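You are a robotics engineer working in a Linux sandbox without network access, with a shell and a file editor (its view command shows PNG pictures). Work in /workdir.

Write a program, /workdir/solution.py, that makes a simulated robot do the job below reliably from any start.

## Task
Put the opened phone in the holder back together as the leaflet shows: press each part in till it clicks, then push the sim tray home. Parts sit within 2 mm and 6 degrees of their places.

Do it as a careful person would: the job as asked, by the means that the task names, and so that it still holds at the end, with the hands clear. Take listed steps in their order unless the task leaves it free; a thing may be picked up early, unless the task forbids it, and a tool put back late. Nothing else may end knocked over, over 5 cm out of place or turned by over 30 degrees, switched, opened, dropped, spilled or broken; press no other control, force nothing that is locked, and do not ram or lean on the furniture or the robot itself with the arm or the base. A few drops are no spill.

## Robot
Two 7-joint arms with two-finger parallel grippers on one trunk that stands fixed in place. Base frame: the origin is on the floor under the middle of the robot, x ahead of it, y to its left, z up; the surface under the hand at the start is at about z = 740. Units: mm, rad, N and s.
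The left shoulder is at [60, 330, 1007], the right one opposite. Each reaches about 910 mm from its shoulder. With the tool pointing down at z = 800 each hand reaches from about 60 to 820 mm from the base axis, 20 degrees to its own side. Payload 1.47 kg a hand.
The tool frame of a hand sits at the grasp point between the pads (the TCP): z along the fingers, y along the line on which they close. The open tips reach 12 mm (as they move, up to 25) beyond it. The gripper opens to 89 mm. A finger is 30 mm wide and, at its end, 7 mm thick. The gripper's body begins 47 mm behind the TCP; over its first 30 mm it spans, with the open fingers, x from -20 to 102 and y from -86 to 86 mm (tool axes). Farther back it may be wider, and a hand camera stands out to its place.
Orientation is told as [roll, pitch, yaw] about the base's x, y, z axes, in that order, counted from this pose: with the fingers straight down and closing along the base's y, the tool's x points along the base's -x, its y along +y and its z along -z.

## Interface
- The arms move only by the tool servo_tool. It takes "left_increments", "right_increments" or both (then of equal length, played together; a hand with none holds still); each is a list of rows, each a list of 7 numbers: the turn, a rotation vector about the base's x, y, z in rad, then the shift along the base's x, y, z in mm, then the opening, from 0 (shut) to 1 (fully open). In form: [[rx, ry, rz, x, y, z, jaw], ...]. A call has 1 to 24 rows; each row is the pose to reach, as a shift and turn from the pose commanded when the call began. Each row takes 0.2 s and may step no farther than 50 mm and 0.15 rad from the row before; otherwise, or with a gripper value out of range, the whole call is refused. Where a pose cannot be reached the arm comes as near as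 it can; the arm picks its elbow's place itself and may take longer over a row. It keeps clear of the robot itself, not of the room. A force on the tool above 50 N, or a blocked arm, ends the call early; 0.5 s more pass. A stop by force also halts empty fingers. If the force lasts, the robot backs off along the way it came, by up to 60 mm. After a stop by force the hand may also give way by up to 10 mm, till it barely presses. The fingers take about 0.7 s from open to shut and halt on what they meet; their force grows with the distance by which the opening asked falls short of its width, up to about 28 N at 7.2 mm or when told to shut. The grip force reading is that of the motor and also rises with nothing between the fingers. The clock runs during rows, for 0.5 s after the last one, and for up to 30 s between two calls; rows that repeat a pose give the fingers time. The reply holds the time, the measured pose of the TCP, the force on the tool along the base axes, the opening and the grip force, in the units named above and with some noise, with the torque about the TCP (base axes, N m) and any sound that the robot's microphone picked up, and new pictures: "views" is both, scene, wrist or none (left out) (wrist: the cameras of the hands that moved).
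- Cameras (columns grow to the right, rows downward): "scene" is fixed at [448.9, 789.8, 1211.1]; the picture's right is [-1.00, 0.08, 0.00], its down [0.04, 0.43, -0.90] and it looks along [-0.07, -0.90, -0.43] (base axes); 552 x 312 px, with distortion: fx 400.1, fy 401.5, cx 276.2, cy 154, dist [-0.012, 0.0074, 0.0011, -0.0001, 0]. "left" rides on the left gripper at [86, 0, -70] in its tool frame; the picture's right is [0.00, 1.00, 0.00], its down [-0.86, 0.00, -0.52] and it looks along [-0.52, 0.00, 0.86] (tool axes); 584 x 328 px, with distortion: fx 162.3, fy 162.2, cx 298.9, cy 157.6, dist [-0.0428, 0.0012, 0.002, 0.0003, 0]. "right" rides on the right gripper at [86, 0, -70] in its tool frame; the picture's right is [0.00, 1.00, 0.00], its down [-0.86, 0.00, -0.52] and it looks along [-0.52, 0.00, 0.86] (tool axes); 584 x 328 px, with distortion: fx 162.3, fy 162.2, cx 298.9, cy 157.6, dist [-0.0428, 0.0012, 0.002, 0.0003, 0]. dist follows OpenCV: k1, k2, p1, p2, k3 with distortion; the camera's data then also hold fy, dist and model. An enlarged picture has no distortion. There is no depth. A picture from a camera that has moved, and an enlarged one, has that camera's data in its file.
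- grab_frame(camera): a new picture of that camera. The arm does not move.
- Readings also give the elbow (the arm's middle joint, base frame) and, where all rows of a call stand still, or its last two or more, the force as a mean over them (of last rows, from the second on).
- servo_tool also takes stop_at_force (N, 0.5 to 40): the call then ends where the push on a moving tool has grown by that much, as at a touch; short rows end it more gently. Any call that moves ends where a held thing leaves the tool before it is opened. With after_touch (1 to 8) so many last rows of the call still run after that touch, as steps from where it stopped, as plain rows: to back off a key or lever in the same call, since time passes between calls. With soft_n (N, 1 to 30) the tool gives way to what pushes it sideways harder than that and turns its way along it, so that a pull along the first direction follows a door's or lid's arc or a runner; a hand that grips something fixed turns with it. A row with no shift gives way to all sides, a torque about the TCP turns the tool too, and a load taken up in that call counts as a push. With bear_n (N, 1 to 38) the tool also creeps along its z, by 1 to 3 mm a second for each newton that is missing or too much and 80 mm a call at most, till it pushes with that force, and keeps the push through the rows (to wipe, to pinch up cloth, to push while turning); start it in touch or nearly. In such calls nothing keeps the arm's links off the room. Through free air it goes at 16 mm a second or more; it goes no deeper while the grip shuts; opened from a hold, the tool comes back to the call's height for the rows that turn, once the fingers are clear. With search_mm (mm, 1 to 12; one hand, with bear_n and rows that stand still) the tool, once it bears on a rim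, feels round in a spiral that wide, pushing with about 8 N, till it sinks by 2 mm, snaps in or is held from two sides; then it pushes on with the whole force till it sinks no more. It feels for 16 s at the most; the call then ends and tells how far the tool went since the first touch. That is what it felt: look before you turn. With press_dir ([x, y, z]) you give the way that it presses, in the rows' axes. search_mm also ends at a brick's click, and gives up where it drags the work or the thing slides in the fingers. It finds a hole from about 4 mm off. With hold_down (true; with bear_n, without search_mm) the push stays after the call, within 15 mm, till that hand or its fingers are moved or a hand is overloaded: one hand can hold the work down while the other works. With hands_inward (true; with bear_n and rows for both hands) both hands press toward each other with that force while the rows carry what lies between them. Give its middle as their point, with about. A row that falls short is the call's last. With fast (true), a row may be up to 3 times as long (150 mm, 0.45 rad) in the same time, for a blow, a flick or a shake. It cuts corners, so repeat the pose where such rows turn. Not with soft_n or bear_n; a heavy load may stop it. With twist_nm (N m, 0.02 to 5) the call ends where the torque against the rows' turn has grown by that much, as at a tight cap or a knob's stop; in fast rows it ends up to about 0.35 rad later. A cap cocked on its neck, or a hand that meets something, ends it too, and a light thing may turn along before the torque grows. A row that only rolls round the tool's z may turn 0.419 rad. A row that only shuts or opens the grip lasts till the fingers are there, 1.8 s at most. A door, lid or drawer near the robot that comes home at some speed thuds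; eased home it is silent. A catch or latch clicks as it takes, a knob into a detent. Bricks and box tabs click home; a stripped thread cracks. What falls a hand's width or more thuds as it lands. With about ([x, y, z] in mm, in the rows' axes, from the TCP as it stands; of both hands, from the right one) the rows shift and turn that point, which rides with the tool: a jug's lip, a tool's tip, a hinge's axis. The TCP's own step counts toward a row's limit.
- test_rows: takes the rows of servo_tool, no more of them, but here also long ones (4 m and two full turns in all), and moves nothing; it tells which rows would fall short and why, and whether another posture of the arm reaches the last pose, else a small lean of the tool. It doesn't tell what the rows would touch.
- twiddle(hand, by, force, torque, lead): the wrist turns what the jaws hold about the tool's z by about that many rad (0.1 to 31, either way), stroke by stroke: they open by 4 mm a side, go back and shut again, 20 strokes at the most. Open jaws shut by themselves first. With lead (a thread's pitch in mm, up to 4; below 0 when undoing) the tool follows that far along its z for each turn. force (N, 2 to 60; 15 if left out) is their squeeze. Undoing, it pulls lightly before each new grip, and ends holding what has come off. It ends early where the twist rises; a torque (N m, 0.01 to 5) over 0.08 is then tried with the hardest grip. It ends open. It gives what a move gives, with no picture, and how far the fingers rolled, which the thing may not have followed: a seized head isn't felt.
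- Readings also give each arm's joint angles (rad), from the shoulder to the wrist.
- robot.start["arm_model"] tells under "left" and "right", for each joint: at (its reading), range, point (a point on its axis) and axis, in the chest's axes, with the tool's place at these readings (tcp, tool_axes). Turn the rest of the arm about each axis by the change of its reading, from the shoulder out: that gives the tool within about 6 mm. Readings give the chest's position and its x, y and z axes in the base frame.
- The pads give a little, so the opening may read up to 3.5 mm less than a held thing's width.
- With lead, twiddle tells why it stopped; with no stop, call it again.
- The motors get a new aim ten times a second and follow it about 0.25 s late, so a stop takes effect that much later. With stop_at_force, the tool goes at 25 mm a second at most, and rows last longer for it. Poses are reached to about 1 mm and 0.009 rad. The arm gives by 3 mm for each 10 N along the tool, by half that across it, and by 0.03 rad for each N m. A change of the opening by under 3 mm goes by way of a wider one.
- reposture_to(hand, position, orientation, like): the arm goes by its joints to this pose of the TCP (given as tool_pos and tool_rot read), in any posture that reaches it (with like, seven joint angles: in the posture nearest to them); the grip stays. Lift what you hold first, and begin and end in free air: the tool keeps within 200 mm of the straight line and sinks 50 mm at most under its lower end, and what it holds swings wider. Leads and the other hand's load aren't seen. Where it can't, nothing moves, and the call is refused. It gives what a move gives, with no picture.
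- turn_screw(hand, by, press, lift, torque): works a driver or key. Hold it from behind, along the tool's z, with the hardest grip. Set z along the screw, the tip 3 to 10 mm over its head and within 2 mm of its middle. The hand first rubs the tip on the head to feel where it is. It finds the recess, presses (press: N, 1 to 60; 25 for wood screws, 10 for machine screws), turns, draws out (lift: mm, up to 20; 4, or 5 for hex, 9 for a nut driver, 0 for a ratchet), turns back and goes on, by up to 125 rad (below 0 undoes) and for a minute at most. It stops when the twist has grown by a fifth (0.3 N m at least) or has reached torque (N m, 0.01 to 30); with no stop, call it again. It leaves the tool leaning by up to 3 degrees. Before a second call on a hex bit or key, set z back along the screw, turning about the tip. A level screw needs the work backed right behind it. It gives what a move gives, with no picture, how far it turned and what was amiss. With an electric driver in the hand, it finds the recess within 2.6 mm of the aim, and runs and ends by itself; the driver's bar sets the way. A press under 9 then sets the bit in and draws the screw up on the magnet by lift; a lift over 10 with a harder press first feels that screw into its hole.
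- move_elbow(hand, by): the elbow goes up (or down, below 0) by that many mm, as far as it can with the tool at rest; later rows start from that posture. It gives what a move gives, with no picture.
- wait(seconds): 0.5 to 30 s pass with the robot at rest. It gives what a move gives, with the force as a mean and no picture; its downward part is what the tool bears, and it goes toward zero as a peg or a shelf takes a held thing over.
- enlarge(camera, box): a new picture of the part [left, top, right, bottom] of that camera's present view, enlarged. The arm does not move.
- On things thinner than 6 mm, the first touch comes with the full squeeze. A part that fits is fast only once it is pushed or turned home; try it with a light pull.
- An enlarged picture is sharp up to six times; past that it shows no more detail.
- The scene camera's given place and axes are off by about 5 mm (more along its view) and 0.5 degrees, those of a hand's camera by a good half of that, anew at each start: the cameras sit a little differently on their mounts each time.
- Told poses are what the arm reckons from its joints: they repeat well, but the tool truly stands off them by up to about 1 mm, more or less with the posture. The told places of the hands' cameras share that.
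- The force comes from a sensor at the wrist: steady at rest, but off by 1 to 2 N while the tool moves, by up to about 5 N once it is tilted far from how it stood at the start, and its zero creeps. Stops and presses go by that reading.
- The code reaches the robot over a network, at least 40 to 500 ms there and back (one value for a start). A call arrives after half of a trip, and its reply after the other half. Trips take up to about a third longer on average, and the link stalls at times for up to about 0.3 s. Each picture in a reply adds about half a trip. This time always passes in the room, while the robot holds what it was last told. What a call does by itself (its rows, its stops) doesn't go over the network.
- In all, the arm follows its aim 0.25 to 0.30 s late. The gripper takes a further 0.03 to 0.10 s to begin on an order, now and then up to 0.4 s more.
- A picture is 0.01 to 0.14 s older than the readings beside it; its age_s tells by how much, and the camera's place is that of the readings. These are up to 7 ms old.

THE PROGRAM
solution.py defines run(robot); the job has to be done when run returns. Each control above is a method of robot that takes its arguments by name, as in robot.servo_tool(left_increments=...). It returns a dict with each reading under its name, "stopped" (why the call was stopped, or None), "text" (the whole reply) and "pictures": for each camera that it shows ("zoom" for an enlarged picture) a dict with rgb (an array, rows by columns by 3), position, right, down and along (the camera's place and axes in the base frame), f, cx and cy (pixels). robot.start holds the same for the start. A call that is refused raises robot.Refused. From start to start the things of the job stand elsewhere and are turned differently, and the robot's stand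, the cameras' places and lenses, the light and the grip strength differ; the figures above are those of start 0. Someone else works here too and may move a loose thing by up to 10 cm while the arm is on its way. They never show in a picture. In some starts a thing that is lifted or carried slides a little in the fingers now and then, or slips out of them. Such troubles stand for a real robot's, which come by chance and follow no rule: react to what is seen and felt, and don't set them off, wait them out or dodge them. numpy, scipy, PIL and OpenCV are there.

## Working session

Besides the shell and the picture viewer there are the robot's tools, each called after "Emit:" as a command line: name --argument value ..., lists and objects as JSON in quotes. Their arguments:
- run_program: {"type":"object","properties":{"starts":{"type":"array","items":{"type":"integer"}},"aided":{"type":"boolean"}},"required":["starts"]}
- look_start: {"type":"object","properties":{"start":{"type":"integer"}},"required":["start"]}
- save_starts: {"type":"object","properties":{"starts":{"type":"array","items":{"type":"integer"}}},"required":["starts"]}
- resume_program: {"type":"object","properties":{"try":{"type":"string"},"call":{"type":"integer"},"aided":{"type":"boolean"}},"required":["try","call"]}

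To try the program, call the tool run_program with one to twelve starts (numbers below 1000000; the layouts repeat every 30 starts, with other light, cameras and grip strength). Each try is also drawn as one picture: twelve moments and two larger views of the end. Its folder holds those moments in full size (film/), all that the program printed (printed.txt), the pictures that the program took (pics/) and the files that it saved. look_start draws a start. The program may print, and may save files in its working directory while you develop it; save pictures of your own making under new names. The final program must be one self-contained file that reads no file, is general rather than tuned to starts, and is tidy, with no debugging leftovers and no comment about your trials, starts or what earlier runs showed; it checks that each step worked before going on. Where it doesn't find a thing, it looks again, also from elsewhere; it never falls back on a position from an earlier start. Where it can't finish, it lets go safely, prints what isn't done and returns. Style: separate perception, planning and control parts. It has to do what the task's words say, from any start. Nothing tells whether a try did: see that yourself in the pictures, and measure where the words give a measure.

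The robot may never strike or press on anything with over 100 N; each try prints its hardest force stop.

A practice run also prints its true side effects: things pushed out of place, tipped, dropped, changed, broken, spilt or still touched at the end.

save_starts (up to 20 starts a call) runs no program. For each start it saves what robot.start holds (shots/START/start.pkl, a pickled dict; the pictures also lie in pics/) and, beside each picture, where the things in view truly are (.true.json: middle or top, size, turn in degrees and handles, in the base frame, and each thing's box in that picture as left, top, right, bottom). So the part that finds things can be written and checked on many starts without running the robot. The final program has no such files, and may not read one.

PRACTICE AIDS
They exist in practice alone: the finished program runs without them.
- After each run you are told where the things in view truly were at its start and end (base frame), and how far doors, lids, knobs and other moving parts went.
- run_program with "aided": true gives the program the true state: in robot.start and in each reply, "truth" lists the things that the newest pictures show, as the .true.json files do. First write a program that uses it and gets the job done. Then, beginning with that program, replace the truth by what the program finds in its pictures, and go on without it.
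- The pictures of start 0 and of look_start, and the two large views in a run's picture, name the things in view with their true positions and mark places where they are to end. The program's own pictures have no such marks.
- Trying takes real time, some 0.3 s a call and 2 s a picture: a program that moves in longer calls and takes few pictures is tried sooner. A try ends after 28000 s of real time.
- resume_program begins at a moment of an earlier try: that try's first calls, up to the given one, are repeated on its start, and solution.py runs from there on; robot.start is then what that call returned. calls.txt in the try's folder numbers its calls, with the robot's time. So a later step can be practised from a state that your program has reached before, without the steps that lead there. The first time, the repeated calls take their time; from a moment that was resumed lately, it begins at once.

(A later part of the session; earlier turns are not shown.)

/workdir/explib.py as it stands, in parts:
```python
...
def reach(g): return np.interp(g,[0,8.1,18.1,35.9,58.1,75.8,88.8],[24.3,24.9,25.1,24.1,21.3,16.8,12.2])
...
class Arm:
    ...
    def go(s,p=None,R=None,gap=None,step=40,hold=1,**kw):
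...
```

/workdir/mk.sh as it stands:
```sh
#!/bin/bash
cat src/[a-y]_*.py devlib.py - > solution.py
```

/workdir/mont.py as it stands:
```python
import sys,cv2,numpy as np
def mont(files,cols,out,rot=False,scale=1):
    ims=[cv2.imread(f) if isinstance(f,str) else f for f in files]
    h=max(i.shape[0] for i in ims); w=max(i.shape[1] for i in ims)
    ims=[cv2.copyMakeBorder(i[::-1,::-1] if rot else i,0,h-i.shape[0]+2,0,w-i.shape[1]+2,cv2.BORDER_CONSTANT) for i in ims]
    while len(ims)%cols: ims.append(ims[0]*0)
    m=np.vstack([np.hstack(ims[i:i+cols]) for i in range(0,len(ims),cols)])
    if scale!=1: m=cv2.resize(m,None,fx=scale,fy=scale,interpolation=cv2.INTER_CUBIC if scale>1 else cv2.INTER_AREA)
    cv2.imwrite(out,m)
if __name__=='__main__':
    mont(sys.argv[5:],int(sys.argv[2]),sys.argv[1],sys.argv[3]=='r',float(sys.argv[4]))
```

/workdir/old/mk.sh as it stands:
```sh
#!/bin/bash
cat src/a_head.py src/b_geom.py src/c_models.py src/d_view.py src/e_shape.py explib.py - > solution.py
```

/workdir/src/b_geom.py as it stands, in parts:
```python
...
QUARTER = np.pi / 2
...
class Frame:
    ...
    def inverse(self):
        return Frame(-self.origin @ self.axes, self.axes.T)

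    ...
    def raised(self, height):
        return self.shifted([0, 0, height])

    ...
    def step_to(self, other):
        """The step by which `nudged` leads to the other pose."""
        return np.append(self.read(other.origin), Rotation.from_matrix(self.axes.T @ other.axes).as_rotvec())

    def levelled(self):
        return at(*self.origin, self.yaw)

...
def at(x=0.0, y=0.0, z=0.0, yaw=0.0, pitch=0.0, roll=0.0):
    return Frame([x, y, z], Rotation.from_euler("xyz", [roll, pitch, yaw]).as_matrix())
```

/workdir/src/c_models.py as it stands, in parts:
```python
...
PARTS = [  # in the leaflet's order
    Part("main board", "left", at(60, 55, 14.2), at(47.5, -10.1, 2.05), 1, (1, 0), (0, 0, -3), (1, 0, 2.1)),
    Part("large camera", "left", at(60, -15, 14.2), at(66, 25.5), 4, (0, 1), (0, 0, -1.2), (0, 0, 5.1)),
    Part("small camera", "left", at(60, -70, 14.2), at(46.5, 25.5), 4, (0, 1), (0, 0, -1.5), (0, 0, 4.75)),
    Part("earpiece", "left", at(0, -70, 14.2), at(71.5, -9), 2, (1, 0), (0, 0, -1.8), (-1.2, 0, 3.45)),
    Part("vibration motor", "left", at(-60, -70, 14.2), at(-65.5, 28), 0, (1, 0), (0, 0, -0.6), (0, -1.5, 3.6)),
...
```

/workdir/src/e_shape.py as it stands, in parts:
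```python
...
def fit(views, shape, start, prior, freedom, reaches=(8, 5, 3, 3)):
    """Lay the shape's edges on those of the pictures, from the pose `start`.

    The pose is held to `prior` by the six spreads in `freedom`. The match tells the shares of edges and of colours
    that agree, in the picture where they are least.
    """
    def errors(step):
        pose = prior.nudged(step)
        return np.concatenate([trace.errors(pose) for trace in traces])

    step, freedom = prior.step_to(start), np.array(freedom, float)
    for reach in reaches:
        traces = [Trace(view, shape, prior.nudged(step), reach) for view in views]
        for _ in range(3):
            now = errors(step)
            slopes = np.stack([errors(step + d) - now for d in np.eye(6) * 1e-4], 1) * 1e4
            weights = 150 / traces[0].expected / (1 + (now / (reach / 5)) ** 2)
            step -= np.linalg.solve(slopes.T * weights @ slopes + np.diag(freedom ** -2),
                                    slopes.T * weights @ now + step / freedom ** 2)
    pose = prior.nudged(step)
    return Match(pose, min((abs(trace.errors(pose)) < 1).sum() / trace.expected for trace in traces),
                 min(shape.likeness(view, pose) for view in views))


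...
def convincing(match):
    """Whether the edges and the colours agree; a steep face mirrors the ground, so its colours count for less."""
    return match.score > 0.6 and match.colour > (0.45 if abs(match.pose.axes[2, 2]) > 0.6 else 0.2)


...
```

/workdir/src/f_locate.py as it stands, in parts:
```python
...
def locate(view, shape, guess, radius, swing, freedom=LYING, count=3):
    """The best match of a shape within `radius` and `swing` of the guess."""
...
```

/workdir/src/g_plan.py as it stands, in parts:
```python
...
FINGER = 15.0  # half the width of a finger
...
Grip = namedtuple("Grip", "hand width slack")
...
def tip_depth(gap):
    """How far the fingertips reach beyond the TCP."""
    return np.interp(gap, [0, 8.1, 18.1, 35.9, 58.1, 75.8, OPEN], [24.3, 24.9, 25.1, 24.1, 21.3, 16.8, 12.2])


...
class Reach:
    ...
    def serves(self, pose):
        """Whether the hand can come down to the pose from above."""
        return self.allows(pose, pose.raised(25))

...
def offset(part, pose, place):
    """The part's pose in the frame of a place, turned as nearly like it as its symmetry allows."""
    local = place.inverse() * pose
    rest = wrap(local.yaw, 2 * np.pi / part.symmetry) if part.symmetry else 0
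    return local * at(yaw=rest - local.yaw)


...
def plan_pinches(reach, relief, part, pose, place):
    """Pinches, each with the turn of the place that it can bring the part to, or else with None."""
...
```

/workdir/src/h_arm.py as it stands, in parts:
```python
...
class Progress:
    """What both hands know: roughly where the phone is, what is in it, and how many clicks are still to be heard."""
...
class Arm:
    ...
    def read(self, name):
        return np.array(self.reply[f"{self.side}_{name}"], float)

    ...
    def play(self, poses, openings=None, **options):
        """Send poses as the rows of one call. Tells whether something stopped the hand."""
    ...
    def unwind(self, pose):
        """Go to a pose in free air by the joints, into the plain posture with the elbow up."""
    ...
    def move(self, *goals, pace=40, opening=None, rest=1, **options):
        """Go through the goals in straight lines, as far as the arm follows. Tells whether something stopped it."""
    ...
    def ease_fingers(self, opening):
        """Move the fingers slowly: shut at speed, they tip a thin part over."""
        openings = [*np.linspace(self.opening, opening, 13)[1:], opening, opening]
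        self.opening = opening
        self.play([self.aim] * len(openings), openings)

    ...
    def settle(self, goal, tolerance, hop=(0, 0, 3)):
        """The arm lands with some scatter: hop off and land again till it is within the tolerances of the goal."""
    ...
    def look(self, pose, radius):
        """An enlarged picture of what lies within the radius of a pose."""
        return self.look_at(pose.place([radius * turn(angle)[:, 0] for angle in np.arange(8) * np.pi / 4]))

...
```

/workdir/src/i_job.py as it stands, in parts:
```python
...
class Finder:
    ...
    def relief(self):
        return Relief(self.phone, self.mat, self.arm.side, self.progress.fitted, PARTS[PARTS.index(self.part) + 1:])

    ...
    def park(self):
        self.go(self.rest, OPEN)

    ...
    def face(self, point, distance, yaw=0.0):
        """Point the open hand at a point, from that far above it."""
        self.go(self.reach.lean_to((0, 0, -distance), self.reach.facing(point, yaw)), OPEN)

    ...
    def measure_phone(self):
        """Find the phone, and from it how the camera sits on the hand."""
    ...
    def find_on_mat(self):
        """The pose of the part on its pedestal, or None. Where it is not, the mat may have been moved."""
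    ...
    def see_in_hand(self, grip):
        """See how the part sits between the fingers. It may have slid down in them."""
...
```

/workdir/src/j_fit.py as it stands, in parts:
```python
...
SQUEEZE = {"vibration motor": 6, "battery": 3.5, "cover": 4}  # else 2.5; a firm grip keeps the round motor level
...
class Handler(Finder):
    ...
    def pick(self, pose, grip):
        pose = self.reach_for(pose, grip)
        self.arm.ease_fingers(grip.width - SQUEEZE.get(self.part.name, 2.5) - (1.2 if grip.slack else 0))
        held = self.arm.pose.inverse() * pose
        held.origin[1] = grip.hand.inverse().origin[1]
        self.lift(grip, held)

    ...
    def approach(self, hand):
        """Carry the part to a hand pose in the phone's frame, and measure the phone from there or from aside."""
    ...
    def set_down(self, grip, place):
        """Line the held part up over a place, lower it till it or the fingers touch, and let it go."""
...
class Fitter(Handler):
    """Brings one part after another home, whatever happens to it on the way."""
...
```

View /workdir/pics/a.png

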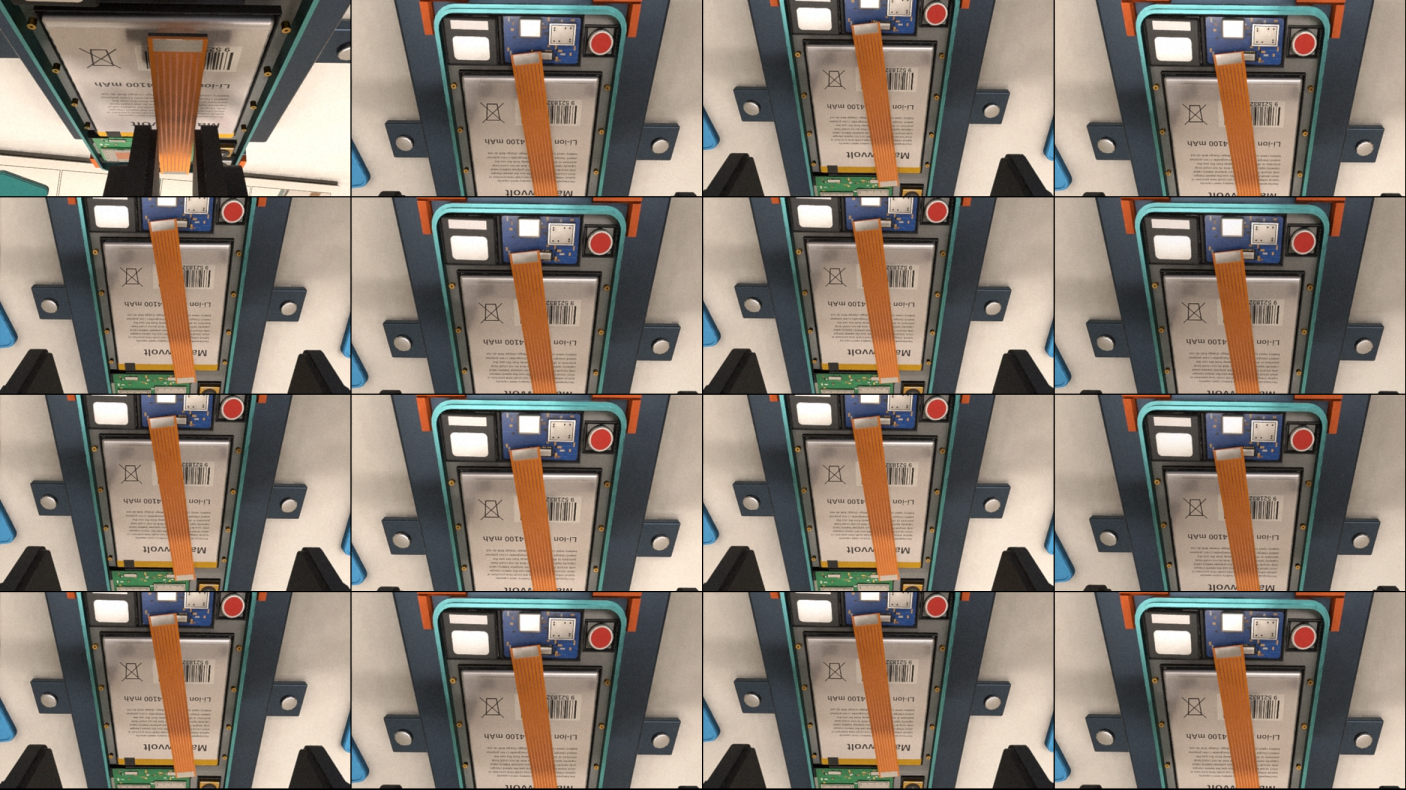

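View /workdir/pics/b.png

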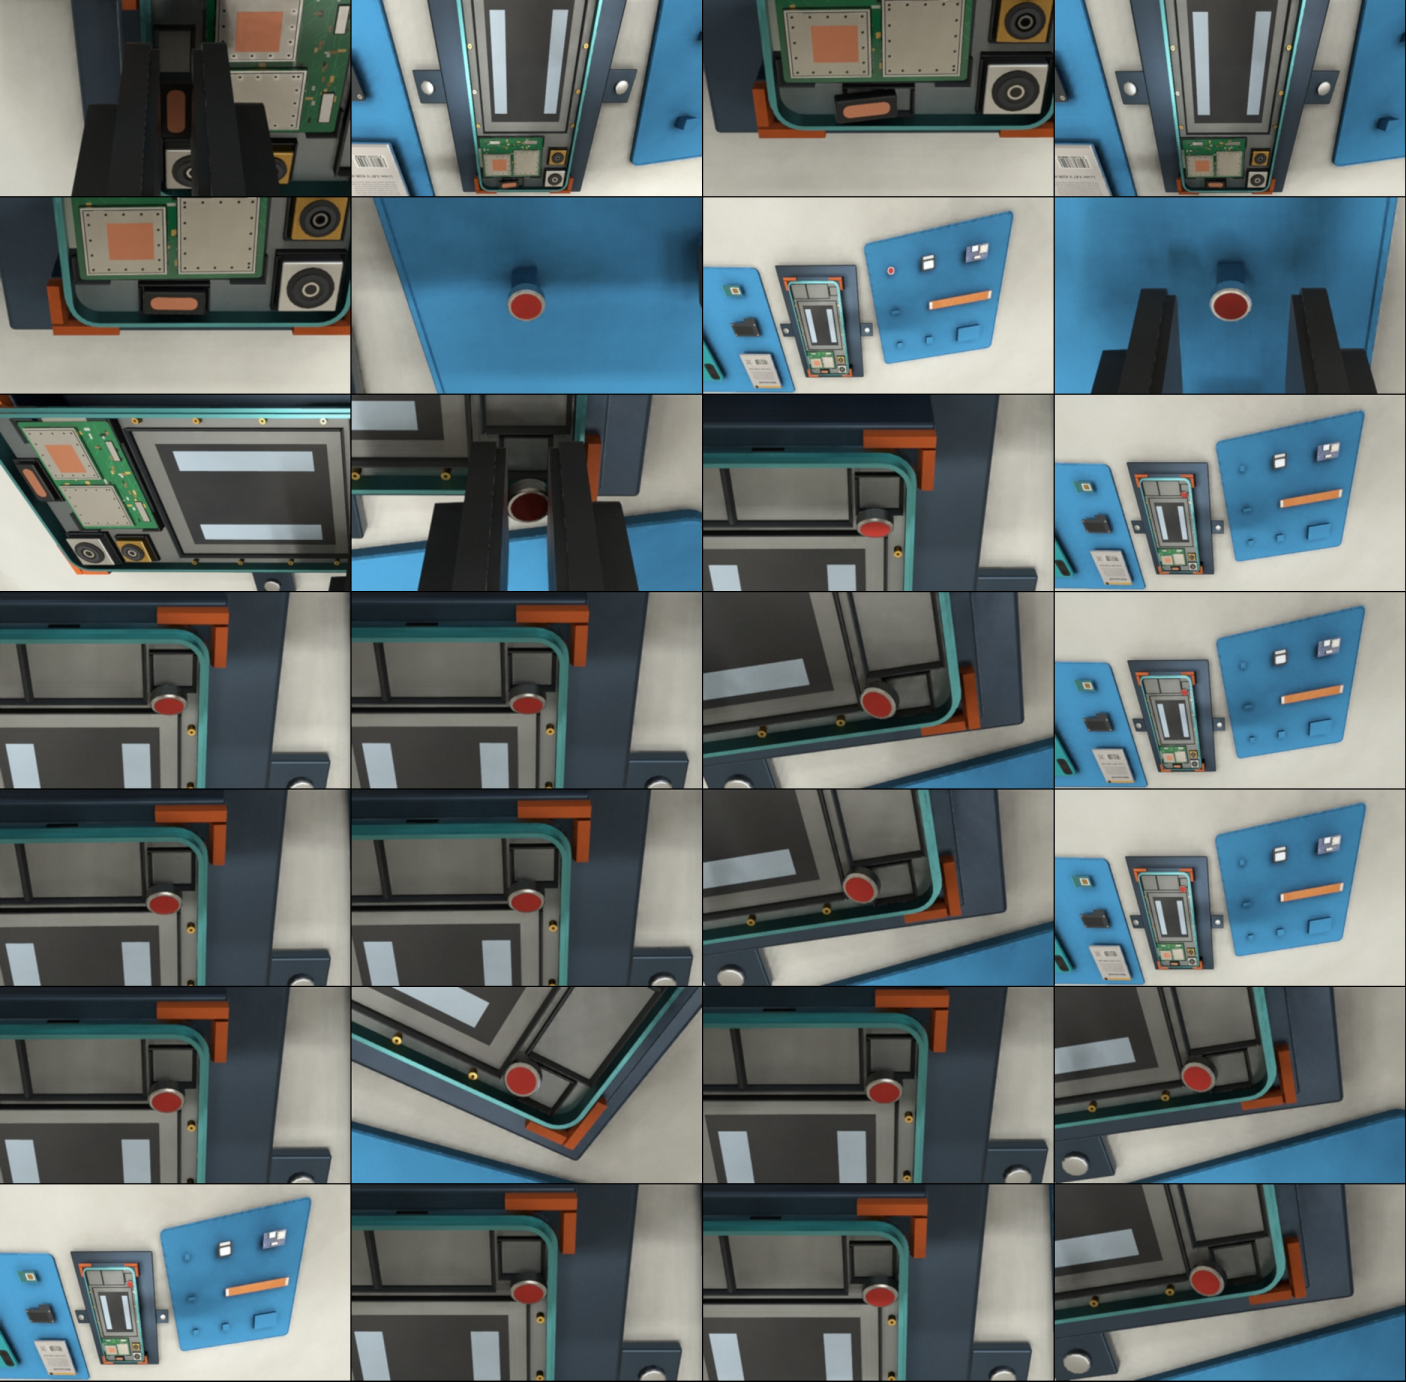

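```bash
cd /workdir; cat tail_m.py; cat land.py; python land.py - 046 042 2>&1 | head -40; python land.py motor 045 046 | head -40
```

```text
# motor roll experiment
def run(robot):
    progress=Progress(); h=Fitter(robot,'left',progress); a=h.arm
    r=Fitter(robot,'right',progress); r.arm.unwind(r.rest); a.unwind(h.rest); h.measure_phone(); part=h.part=PARTS[4]
    pose=h.find_on_mat(); rest=h.mat*part.rest; pose=rest*offset(part,pose,rest); out={}
    V=[(-1.2,0,2.5),(-0.2,0,2.5),(-2.8,0,2.5),(-0.2,0,6),(0.8,40,3.5)]
    try:
      for rep in range(7):
        for z,lean,sq in V:
            l=np.radians(lean); grip=Grip(at(0,0,z,QUARTER)*at(pitch=-l)*at((FINGER-3)*(l>0))*at(z=tip_depth(10)),10,0)
            pose=h.reach_for(pose,grip); pose=rest*offset(part,pose,rest); g=a.aim
            a.ease_fingers(10-sq); a.move(g.raised(3),pace=4)
            t=truth_of(h,part); out.setdefault((z,lean,sq),[]).append(t[0]['tilt'] if t else -1)
            a.move(g.raised(0.2),pace=3); a.ease_fingers(16); a.move(g.raised(16),pace=8)
    except (Trouble,TimeUp) as t: _print('ended',t)
    for k,v in out.items(): _print(k,v)
# landing statistics: land.py RUNPREFIX... ; first set-down of each part
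import sys,glob,re,numpy as np,collections
R=collections.defaultdict(list)
for pre in sys.argv[2:]:
  for d in sorted(glob.glob(f'runs/{pre}*')):
    part=None
    try: L=open(d+'/notes.txt').read().split('\n')
    except: continue
    for l in L:
        if l.startswith('====='): part=l[6:].rsplit(' ',1)[0]; hand=down=None; done=False; lean=0
        v=lambda: [float(x) for x in re.search(r'\[([^\]]*)\]',l)[1].split()]
        if l.startswith('* pinch') or l.startswith('* DROP'): done=True
        if part and not done:
            if l.startswith('grip'): lean=float(l.split()[-1])
            if l.startswith('in hand'): hand=v()
            if l.startswith('down'): down=(float(l.split()[-1]),v())
            if l.startswith('in phone') and down: R[part].append((d[5:],lean,hand,down,v(),l.split(']')[-1])); done=True
for p,rs in R.items():
    a=np.array([r[4] for r in rs]); h=np.array([r[3][0] for r in rs])
    if sys.argv[1]=='-': print('%-16s n%2d drop %.1f(%.1f) u %.1f(%.1f) v %.1f(%.1f) yaw %.1f(%.1f) worst %.1f'%(p,len(rs),h.mean(),h.std(),a[:,0].mean(),a[:,0].std(),a[:,1].mean(),a[:,1].std(),a[:,5].mean(),a[:,5].std(),np.hypot(a[:,0],a[:,1]).max()))
    elif sys.argv[1] in p:
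        for r in rs: print(r[0],'lean',r[1],'hand',r[2],'drop',r[3][0],r[3][1][:2],'->',r[4],r[5])
large camera     n16 drop 6.0(0.6) u 0.5(0.4) v 0.1(0.3) yaw -0.7(1.3) worst 1.4
small camera     n16 drop 6.8(0.6) u 0.3(0.5) v 0.1(0.2) yaw -0.1(2.0) worst 1.5
earpiece         n16 drop 6.3(0.9) u -0.3(1.0) v 0.0(0.2) yaw -0.5(1.5) worst 3.7
vibration motor  n16 drop 7.4(1.3) u -0.2(2.0) v -0.1(0.5) yaw -0.7(4.1) worst 4.6
charging board   n16 drop 9.0(0.6) u 0.2(0.3) v -0.0(0.3) yaw 0.0(0.5) worst 0.8
loudspeaker      n15 drop 6.6(0.9) u 0.0(0.3) v -0.1(0.3) yaw 0.2(1.0) worst 1.0
battery          n15 drop 6.2(1.0) u 1.2(0.2) v -0.1(0.2) yaw -0.2(0.2) worst 1.6
ribbon           n16 drop 2.9(0.8) u 0.7(1.0) v 0.2(0.5) yaw 0.8(2.7) worst 3.7
cover            n14 drop 2.8(1.2) u -0.0(0.8) v -0.6(0.4) yaw -0.1(0.1) worst 2.7
main board       n15 drop 5.4(1.7) u -0.1(0.3) v 0.2(0.3) yaw 0.0(0.4) worst 1.2
shield           n15 drop 5.8(0.7) u -0.6(0.5) v -0.2(0.4) yaw 0.3(1.0) worst 1.7
046_start12 lean 0.0 hand [-0.2, 0.9, 0.1, 0.4, -4.7, -0.0] drop 7.07 [0.25, 0.79] -> [1.0, 0.7, -0.0, -0.1, -0.5, 1.6]  s0.89 c0.88 #72
046_start122 lean 0.0 hand [-0.4, 1.2, 0.2, 1.5, 6.5, 0.0] drop 7.6 [-0.09, 0.12] -> [-2.2, -0.4, -0.0, -0.1, 4.7, -2.4]  s0.95 c0.87 #40
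046_start128 lean 0.0 hand [-0.0, 0.9, -0.7, 0.6, 0.5, -0.0] drop 5.48 [-0.04, -0.2] -> [0.5, 0.7, 0.0, 0.1, -0.0, -4.2]  s0.84 c0.88 #33
046_start129 lean 0.0 hand [0.4, 1.4, 0.8, 1.5, -18.5, -0.0] drop 9.88 [-0.08, -0.01] -> [3.2, -1.1, 0.0, -0.5, -4.0, -6.1]  s0.72 c0.88 #33
046_start130 lean 0.0 hand [-0.2, 0.1, 0.7, 0.7, 10.4, 0.0] drop 8.1 [-0.16, 0.21] -> [-2.6, -0.1, -0.0, -0.1, 5.2, -4.5]  s0.92 c0.85 #33
046_start138 lean 0.0 hand [-0.0, 1.2, 0.5, 1.5, -13.4, -0.0] drop 8.51 [0.15, 0.02] -> [3.4, -0.3, -0.0, 0.0, -14.4, 3.0]  s0.88 c0.91 #33
046_start140 lean 0.0 hand [0.1, 0.4, -0.5, 0.4, -3.9, 0.0] drop 6.36 [-0.17, 0.03] -> [0.4, 0.3, -0.0, 0.4, 0.2, -5.6]  s0.88 c0.87 #33
046_start142 lean 0.0 hand [-0.0, 0.2, 0.2, 0.3, 0.1, -0.0] drop 5.25 [0.05, 0.53] -> [0.1, 0.0, -0.0, 0.2, -0.3, 9.8]  s0.94 c0.86 #59
046_start143 lean 0.0 hand [0.2, 1.1, 0.1, 0.6, 5.7, -0.0] drop 6.97 [-0.25, -0.01] -> [-2.1, -0.2, 0.0, 0.1, 4.6, -1.5]  s0.94 c0.85 #33
046_start146 lean 0.0 hand [-0.2, 0.4, -0.2, -0.1, 0.3, -0.0] drop 5.6 [-0.24, 0.6] -> [0.3, -0.2, -0.0, -0.4, 0.2, -0.7]  s0.93 c0.86 #33
```

```bash
cd /workdir; ls runs | tail -45 | tr '\n' ' '; for d in runs/045*; do echo $d; cat $d/printed.txt; done; python land.py ribbon 046 042; python land.py earpiece 046
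```

```text
032_start0 033_start12 034_start12 035_start42 036_start42 037_start0 038_start0 039_start19 039_start6 040_start6 041_start3 042_start121 042_start124 042_start127 042_start130 042_start139 042_start147 043_start1 043_start10 044_start1 044_start10 045_start1 045_start10 046_start12 046_start122 046_start128 046_start129 046_start130 046_start138 046_start140 046_start142 046_start143 046_start146 047_start210 047_start211 047_start212 047_start213 047_start214 047_start215 047_start216 047_start217 047_start218 047_start219 047_start220 047_start221 runs/045_start1
ended 
(-1.2, 0, 2.5) [8, 1, 9, 0, 1]
(-0.2, 0, 2.5) [24, 0, 4, 0, 0]
(-2.8, 0, 2.5) [4, 6, 0, 2]
(-0.2, 0, 6) [0, 3, 0, 1]
(0.8, 40, 3.5) [1, 2, 1, 2]
runs/045_start10
ended the fingers met something on their way down
(-1.2, 0, 2.5) [18]
(-0.2, 0, 2.5) [13]
(-2.8, 0, 2.5) [5]
(-0.2, 0, 6) [1]
046_start12 lean 30.0 hand [0.7, 0.2, 0.1, -1.2, 0.1, 0.1] drop 2.23 [-0.21, -0.22] -> [0.0, 0.3, 0.0, -0.5, -0.7, 2.3]  s0.85 c0.97 #98
046_start122 lean 30.0 hand [0.0, 0.3, -0.2, 2.4, -0.1, 0.1] drop 2.27 [0.39, 0.33] -> [0.4, 0.2, 0.2, 0.0, -0.2, -0.0]  s0.87 c1.00 #67
046_start128 lean 30.0 hand [0.1, -0.2, 0.6, -5.0, -0.8, -0.4] drop 4.39 [-0.05, 0.03] -> [0.1, 0.5, 0.1, 1.6, -0.4, -4.1]  s0.87 c0.99 #61
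046_start129 lean 30.0 hand [-3.8, -0.0, 0.2, -6.6, -1.8, 0.3] drop 3.84 [-0.86, 0.67] -> [3.7, -0.0, -0.2, -0.4, 0.4, 0.9]  s0.90 c1.00 #61
046_start130 lean 30.0 hand [-1.0, 0.3, -0.2, 0.8, 0.0, 0.0] drop 2.24 [0.16, 0.21] -> [0.5, 0.5, 0.1, -0.3, -0.1, 0.0]  s0.89 c0.99 #60
046_start138 lean 30.0 hand [-0.3, 0.1, 0.4, 5.8, -0.1, -0.0] drop 3.4 [-0.14, 0.16] -> [0.5, -0.1, 0.1, -0.6, -0.4, 3.5]  s0.95 c1.00 #61
046_start140 lean 30.0 hand [-0.0, -0.1, -0.2, 3.8, -0.1, -0.1] drop 3.33 [-0.23, -0.32] -> [0.2, -0.2, 0.1, -0.3, -0.3, 1.3]  s0.85 c0.99 #59
046_start142 lean 30.0 hand [-0.6, 0.2, 0.1, 0.2, -0.5, 0.5] drop 1.85 [0.07, 0.07] -> [0.1, 0.4, 0.1, 0.7, -0.3, -0.7]  s0.96 c0.99 #94
046_start143 lean 30.0 hand [-0.4, -0.3, 1.0, 1.1, -0.2, -0.1] drop 2.83 [0.08, 0.2] -> [0.2, 0.2, 0.2, -0.1, -0.5, 0.2]  s0.85 c0.99 #60
046_start146 lean 30.0 hand [-0.1, 0.0, 0.5, 0.0, -1.0, 0.1] drop 3.04 [0.02, -0.3] -> [0.4, -0.3, 0.1, -0.0, -0.4, 0.5]  s0.92 c0.99 #59
042_start121 lean 30.0 hand [-0.0, 0.1, -0.3, 1.8, 0.0, 0.0] drop 2.34 [0.01, 0.25] -> [-0.4, 2.0, 0.0, -2.0, -0.4, 9.4]  s0.70 c0.83 #63
042_start124 lean 30.0 hand [-0.2, -0.1, 0.3, 3.0, 0.2, 0.1] drop 2.49 [-0.37, -0.12] -> [0.6, -0.2, 0.0, -1.1, -0.5, -0.0]  s0.88 c0.99 #54
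042_start127 lean 30.0 hand [-0.3, 0.2, 0.3, 5.5, -0.0, 0.0] drop 4.05 [-0.18, 0.32] -> [0.5, -0.2, 0.1, -0.3, -0.2, 0.8]  s0.90 c0.99 #53
042_start130 lean 30.0 hand [0.2, 0.2, 0.5, 7.0, -0.8, 0.1] drop 3.84 [0.2, 0.09] -> [2.5, 0.2, 0.0, -3.3, 1.1, -1.5]  s0.56 c0.58 #54
042_start139 lean 30.0 hand [0.4, 0.0, 0.1, 0.4, -1.0, -0.2] drop 2.25 [0.36, -0.03] -> [0.1, -0.1, 0.0, 0.2, -0.0, 0.4]  s0.88 c0.99 #53
042_start147 lean 30.0 hand [0.2, 0.2, -0.1, -1.9, -0.0, 0.0] drop 2.33 [-0.33, 0.16] -> [1.2, 0.8, 0.2, 0.1, -0.5, -0.1]  s0.94 c0.99 #100
046_start12 lean 28.0 hand [-0.4, -0.3, 0.3, 0.6, 1.7, -0.1] drop 6.09 [-0.03, -0.26] -> [0.1, 0.1, 0.2, 0.0, -2.1, 1.2]  s0.96 c0.90 #66
046_start122 lean 10.0 hand [0.6, 0.5, 1.3, 4.4, 0.1, 0.1] drop 7.88 [0.32, -0.19] -> [-0.2, 0.4, 0.4, -0.5, -0.3, -3.1]  s0.87 c0.93 #34
046_start128 lean 0.0 hand [0.3, 0.7, -0.4, 1.0, 3.1, 0.3] drop 6.98 [0.02, 0.43] -> [0.2, 0.4, 0.4, -0.2, -1.1, 1.2]  s0.84 c0.92 #27
046_start129 lean 16.0 hand [0.7, 0.2, 0.3, 0.4, -0.2, 0.8] drop 5.44 [-0.31, -0.3] -> [0.8, -0.3, 0.1, 0.0, -1.4, 0.8]  s0.83 c0.91 #27
046_start130 lean 0.0 hand [-0.1, 0.5, -0.8, 0.7, -0.5, 0.3] drop 5.78 [-0.36, -0.22] -> [-0.0, -0.1, 0.4, -0.2, -1.6, -0.1]  s0.81 c0.94 #27
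046_start138 lean 16.0 hand [0.6, 0.1, 0.4, 1.9, -0.6, 0.3] drop 5.62 [0.05, -0.93] -> [-0.4, 0.2, 0.5, 1.3, -0.4, -0.7]  s0.91 c0.92 #27
046_start140 lean 0.0 hand [-0.1, 0.8, -0.6, 0.8, -0.1, 0.0] drop 6.91 [0.03, 0.13] -> [0.2, 0.4, 0.3, 0.0, -1.6, -0.9]  s0.94 c0.94 #27
046_start142 lean 18.0 hand [-0.2, 0.9, -1.1, 0.6, -1.1, 0.3] drop 7.5 [1.62, 0.48] -> [-3.7, 0.1, -0.6, -4.4, 1.7, -3.4]  s0.78 c0.96 #27
046_start143 lean 28.0 hand [-0.5, -0.1, 0.9, 0.1, -0.9, 0.1] drop 5.76 [0.29, -0.18] -> [0.4, -0.3, -0.2, -1.6, -1.3, -2.5]  s0.94 c0.92 #27
046_start146 lean 6.0 hand [1.1, 0.2, -1.3, 1.8, 0.2, -0.1] drop 5.64 [-0.69, 0.28] -> [-0.3, 0.1, 0.5, -0.4, -1.6, -1.8]  s0.91 c0.92 #27
```

```bash
cd /workdir; cd runs/047_start218/pics; ls *.png | tail -92 | tr '\n' ' '; python /workdir/mont.py /workdir/pics/a.png 6 n 0.42 $(ls *.png | tail -92 | head -48); grep -h "^grip" /workdir/runs/046_start140/notes.txt
```

```text
300_zoom.png 313_zoom.png 323_zoom.png 332_zoom.png 335_zoom.png 340_zoom.png 341_zoom.png 348_zoom.png 357_right.png 360_zoom.png 369_zoom.png 372_zoom.png 378_zoom.png 379_zoom.png 390_zoom.png 391_zoom.png 400_zoom.png 409_zoom.png 412_zoom.png 417_zoom.png 418_zoom.png 432_zoom.png 433_zoom.png 442_zoom.png 454_zoom.png 457_zoom.png 465_zoom.png 468_zoom.png 476_zoom.png 477_zoom.png 485_zoom.png 493_zoom.png 498_zoom.png 506_zoom.png 509_zoom.png 517_zoom.png 525_zoom.png 533_zoom.png 541_zoom.png 550_zoom.png 557_zoom.png 560_zoom.png 569_zoom.png 573_zoom.png 578_zoom.png 581_zoom.png 588_zoom.png 589_zoom.png 640_zoom.png 643_zoom.png 646_zoom.png 649_zoom.png 654_zoom.png 661_zoom.png 679_zoom.png 687_zoom.png 690_zoom.png 693_zoom.png 701_zoom.png 702_zoom.png 774_zoom.png 777_zoom.png 781_zoom.png 785_zoom.png 790_zoom.png 801_zoom.png 804_zoom.png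 807_zoom.png 811_zoom.png 815_zoom.png 818_zoom.png 821_zoom.png 825_zoom.png 832_zoom.png 841_zoom.png 850_zoom.png 853_zoom.png 857_zoom.png 864_zoom.png 865_zoom.png 935_zoom.png 938_zoom.png 941_zoom.png 945_zoom.png 950_zoom.png 957_zoom.png 974_zoom.png 982_zoom.png 985_zoom.png 989_zoom.png 996_zoom.png 997_zoom.png grip 32.80 5.9 0
grip 14.80 5.8 0
grip 12.10 5.8 0
grip 6.80 19.1 0
grip 9.50 12.1 0
grip 18.00 7.0 0
grip 18.40 4.9 0
grip 58.00 8.2 0
grip 12.10 6.2 30
grip 43.90 5.7 0
grip 74.90 8.7 0
grip 14.80 6.2 0
```

View /workdir/pics/a.png

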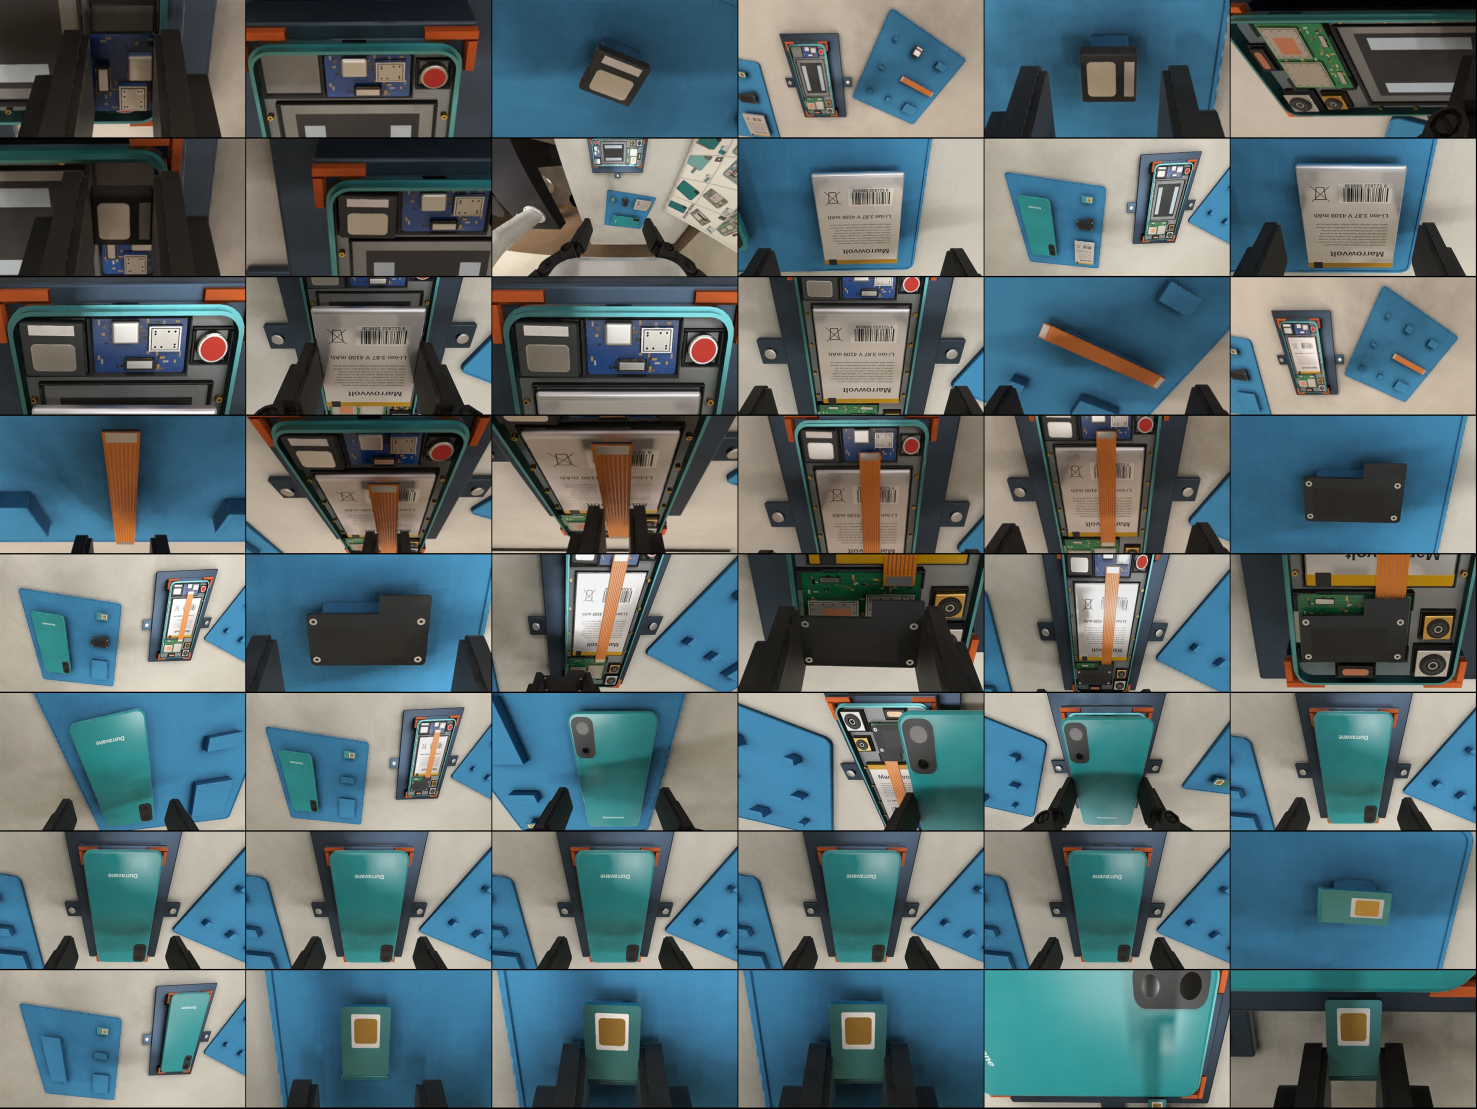

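```bash
cd /workdir; cat > tail_m.py <<'EOF'
# motor grip/release experiment
def run(robot):
    import random; rnd=random.Random(int(abs(robot.start['pictures']['left']['rgb'].astype(int).sum())))
    progress=Progress(); h=Fitter(robot,'left',progress); a=h.arm
    r=Fitter(robot,'right',progress); r.arm.unwind(r.rest); a.unwind(h.rest); h.park(); h.measure_phone(); part=h.part=PARTS[4]
    pose=h.find_on_mat(); rest=h.mat*part.rest
    G={'A':(-0.6,0,6),'B':(-2.8,0,6),'C':(0.5,35,5),'D':(-2.8,0,3.5)}
    out=open('exp.txt','w')
    try:
      for rep in range(40):
        rest=h.mat*part.rest; pose=rest*offset(part,pose,rest)
        g=rnd.choice(list(G)); R=rnd.choice('psf'); z,lean,sq=G[g]; SQUEEZE[part.name]=sq
        place=h.phone*at(-12,0,6.0); grip=None
        for extra in (0,6,12,18,24):
          for yaw in (QUARTER,-QUARTER):
            for sign in (-1,1):
              l=np.radians(lean+extra)
              c=Grip(at(0,0,z,yaw)*at(pitch=sign*l)*at(-sign*(FINGER-3)*(l>0))*at(z=tip_depth(10)),10,0)
              if not grip and h.reach.serves(pose*c.hand) and h.reach.serves(place*c.hand): grip=c; L=np.degrees(l)*sign
        h.pick(pose,grip); h0=h.held; h.see_in_hand(grip); roll0=np.degrees(h0.step_to(h.held)[4]); h.held=h0
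        h.approach((h.phone.inverse()*place*grip.hand).raised(14)); place=h.phone*at(-12,0,6.0)
        h.see_in_hand(grip); roll=np.degrees(h0.step_to(h.held)[4])
        now=a.pose*h.held; lev=rnd.random()<.5
        hand=place*h.held.inverse() if lev else place*now.levelled().inverse()*a.pose
        a.move(hand,pace=3,stop_at_force=4); a.settle(hand,(.4,.4,1)); want=(a.pose*h.held).origin; h.held=None
        if R=='p': a.ease_fingers(a.gap+5)
        elif R=='f': a.move(a.aim,opening=22,rest=3)
        else:
            if a.opening<5.4: a.ease_fingers(8.5)
            o=list(np.linspace(a.opening,12,24)); a.play([a.aim]*24,o); a.opening=12; a.ease_fingers(16)
        a.move(a.aim.raised(4),a.aim.raised(30),pace=16)
        floor=h.phone*at(-12,0,0); h.face(floor.origin,55); v=a.look(floor,30); m=locate(v,h.shape,floor,25,0)
        d=h.phone.read(m.pose.origin)-h.phone.read(want)
        out.write('%s %s %d %.0f %.1f %.1f %.1f %.1f %.2f %.2f\n'%(g,R,lev,L,roll0,roll,d[0],d[1],m.score,m.colour)); out.flush()
        if not convincing(m): break
        SQUEEZE[part.name]=3; pose=m.pose
        grip,goal=plan_pinches(h.reach,h.relief(),part,pose,rest)[0]
        h.pick(pose,grip); h.go((goal*grip.hand).raised(14)); h.set_down(grip,goal)
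        h.face(rest.origin,55); m=locate(a.look(rest,15),h.shape,rest,8,0)
        if not convincing(m): break
        pose=m.pose
    except (Trouble,TimeUp) as t: _print('ended',repr(t))
EOF
(cat tail_m.py; echo "LIMIT=800") | ./mk.sh
```

```text
(no output)
```

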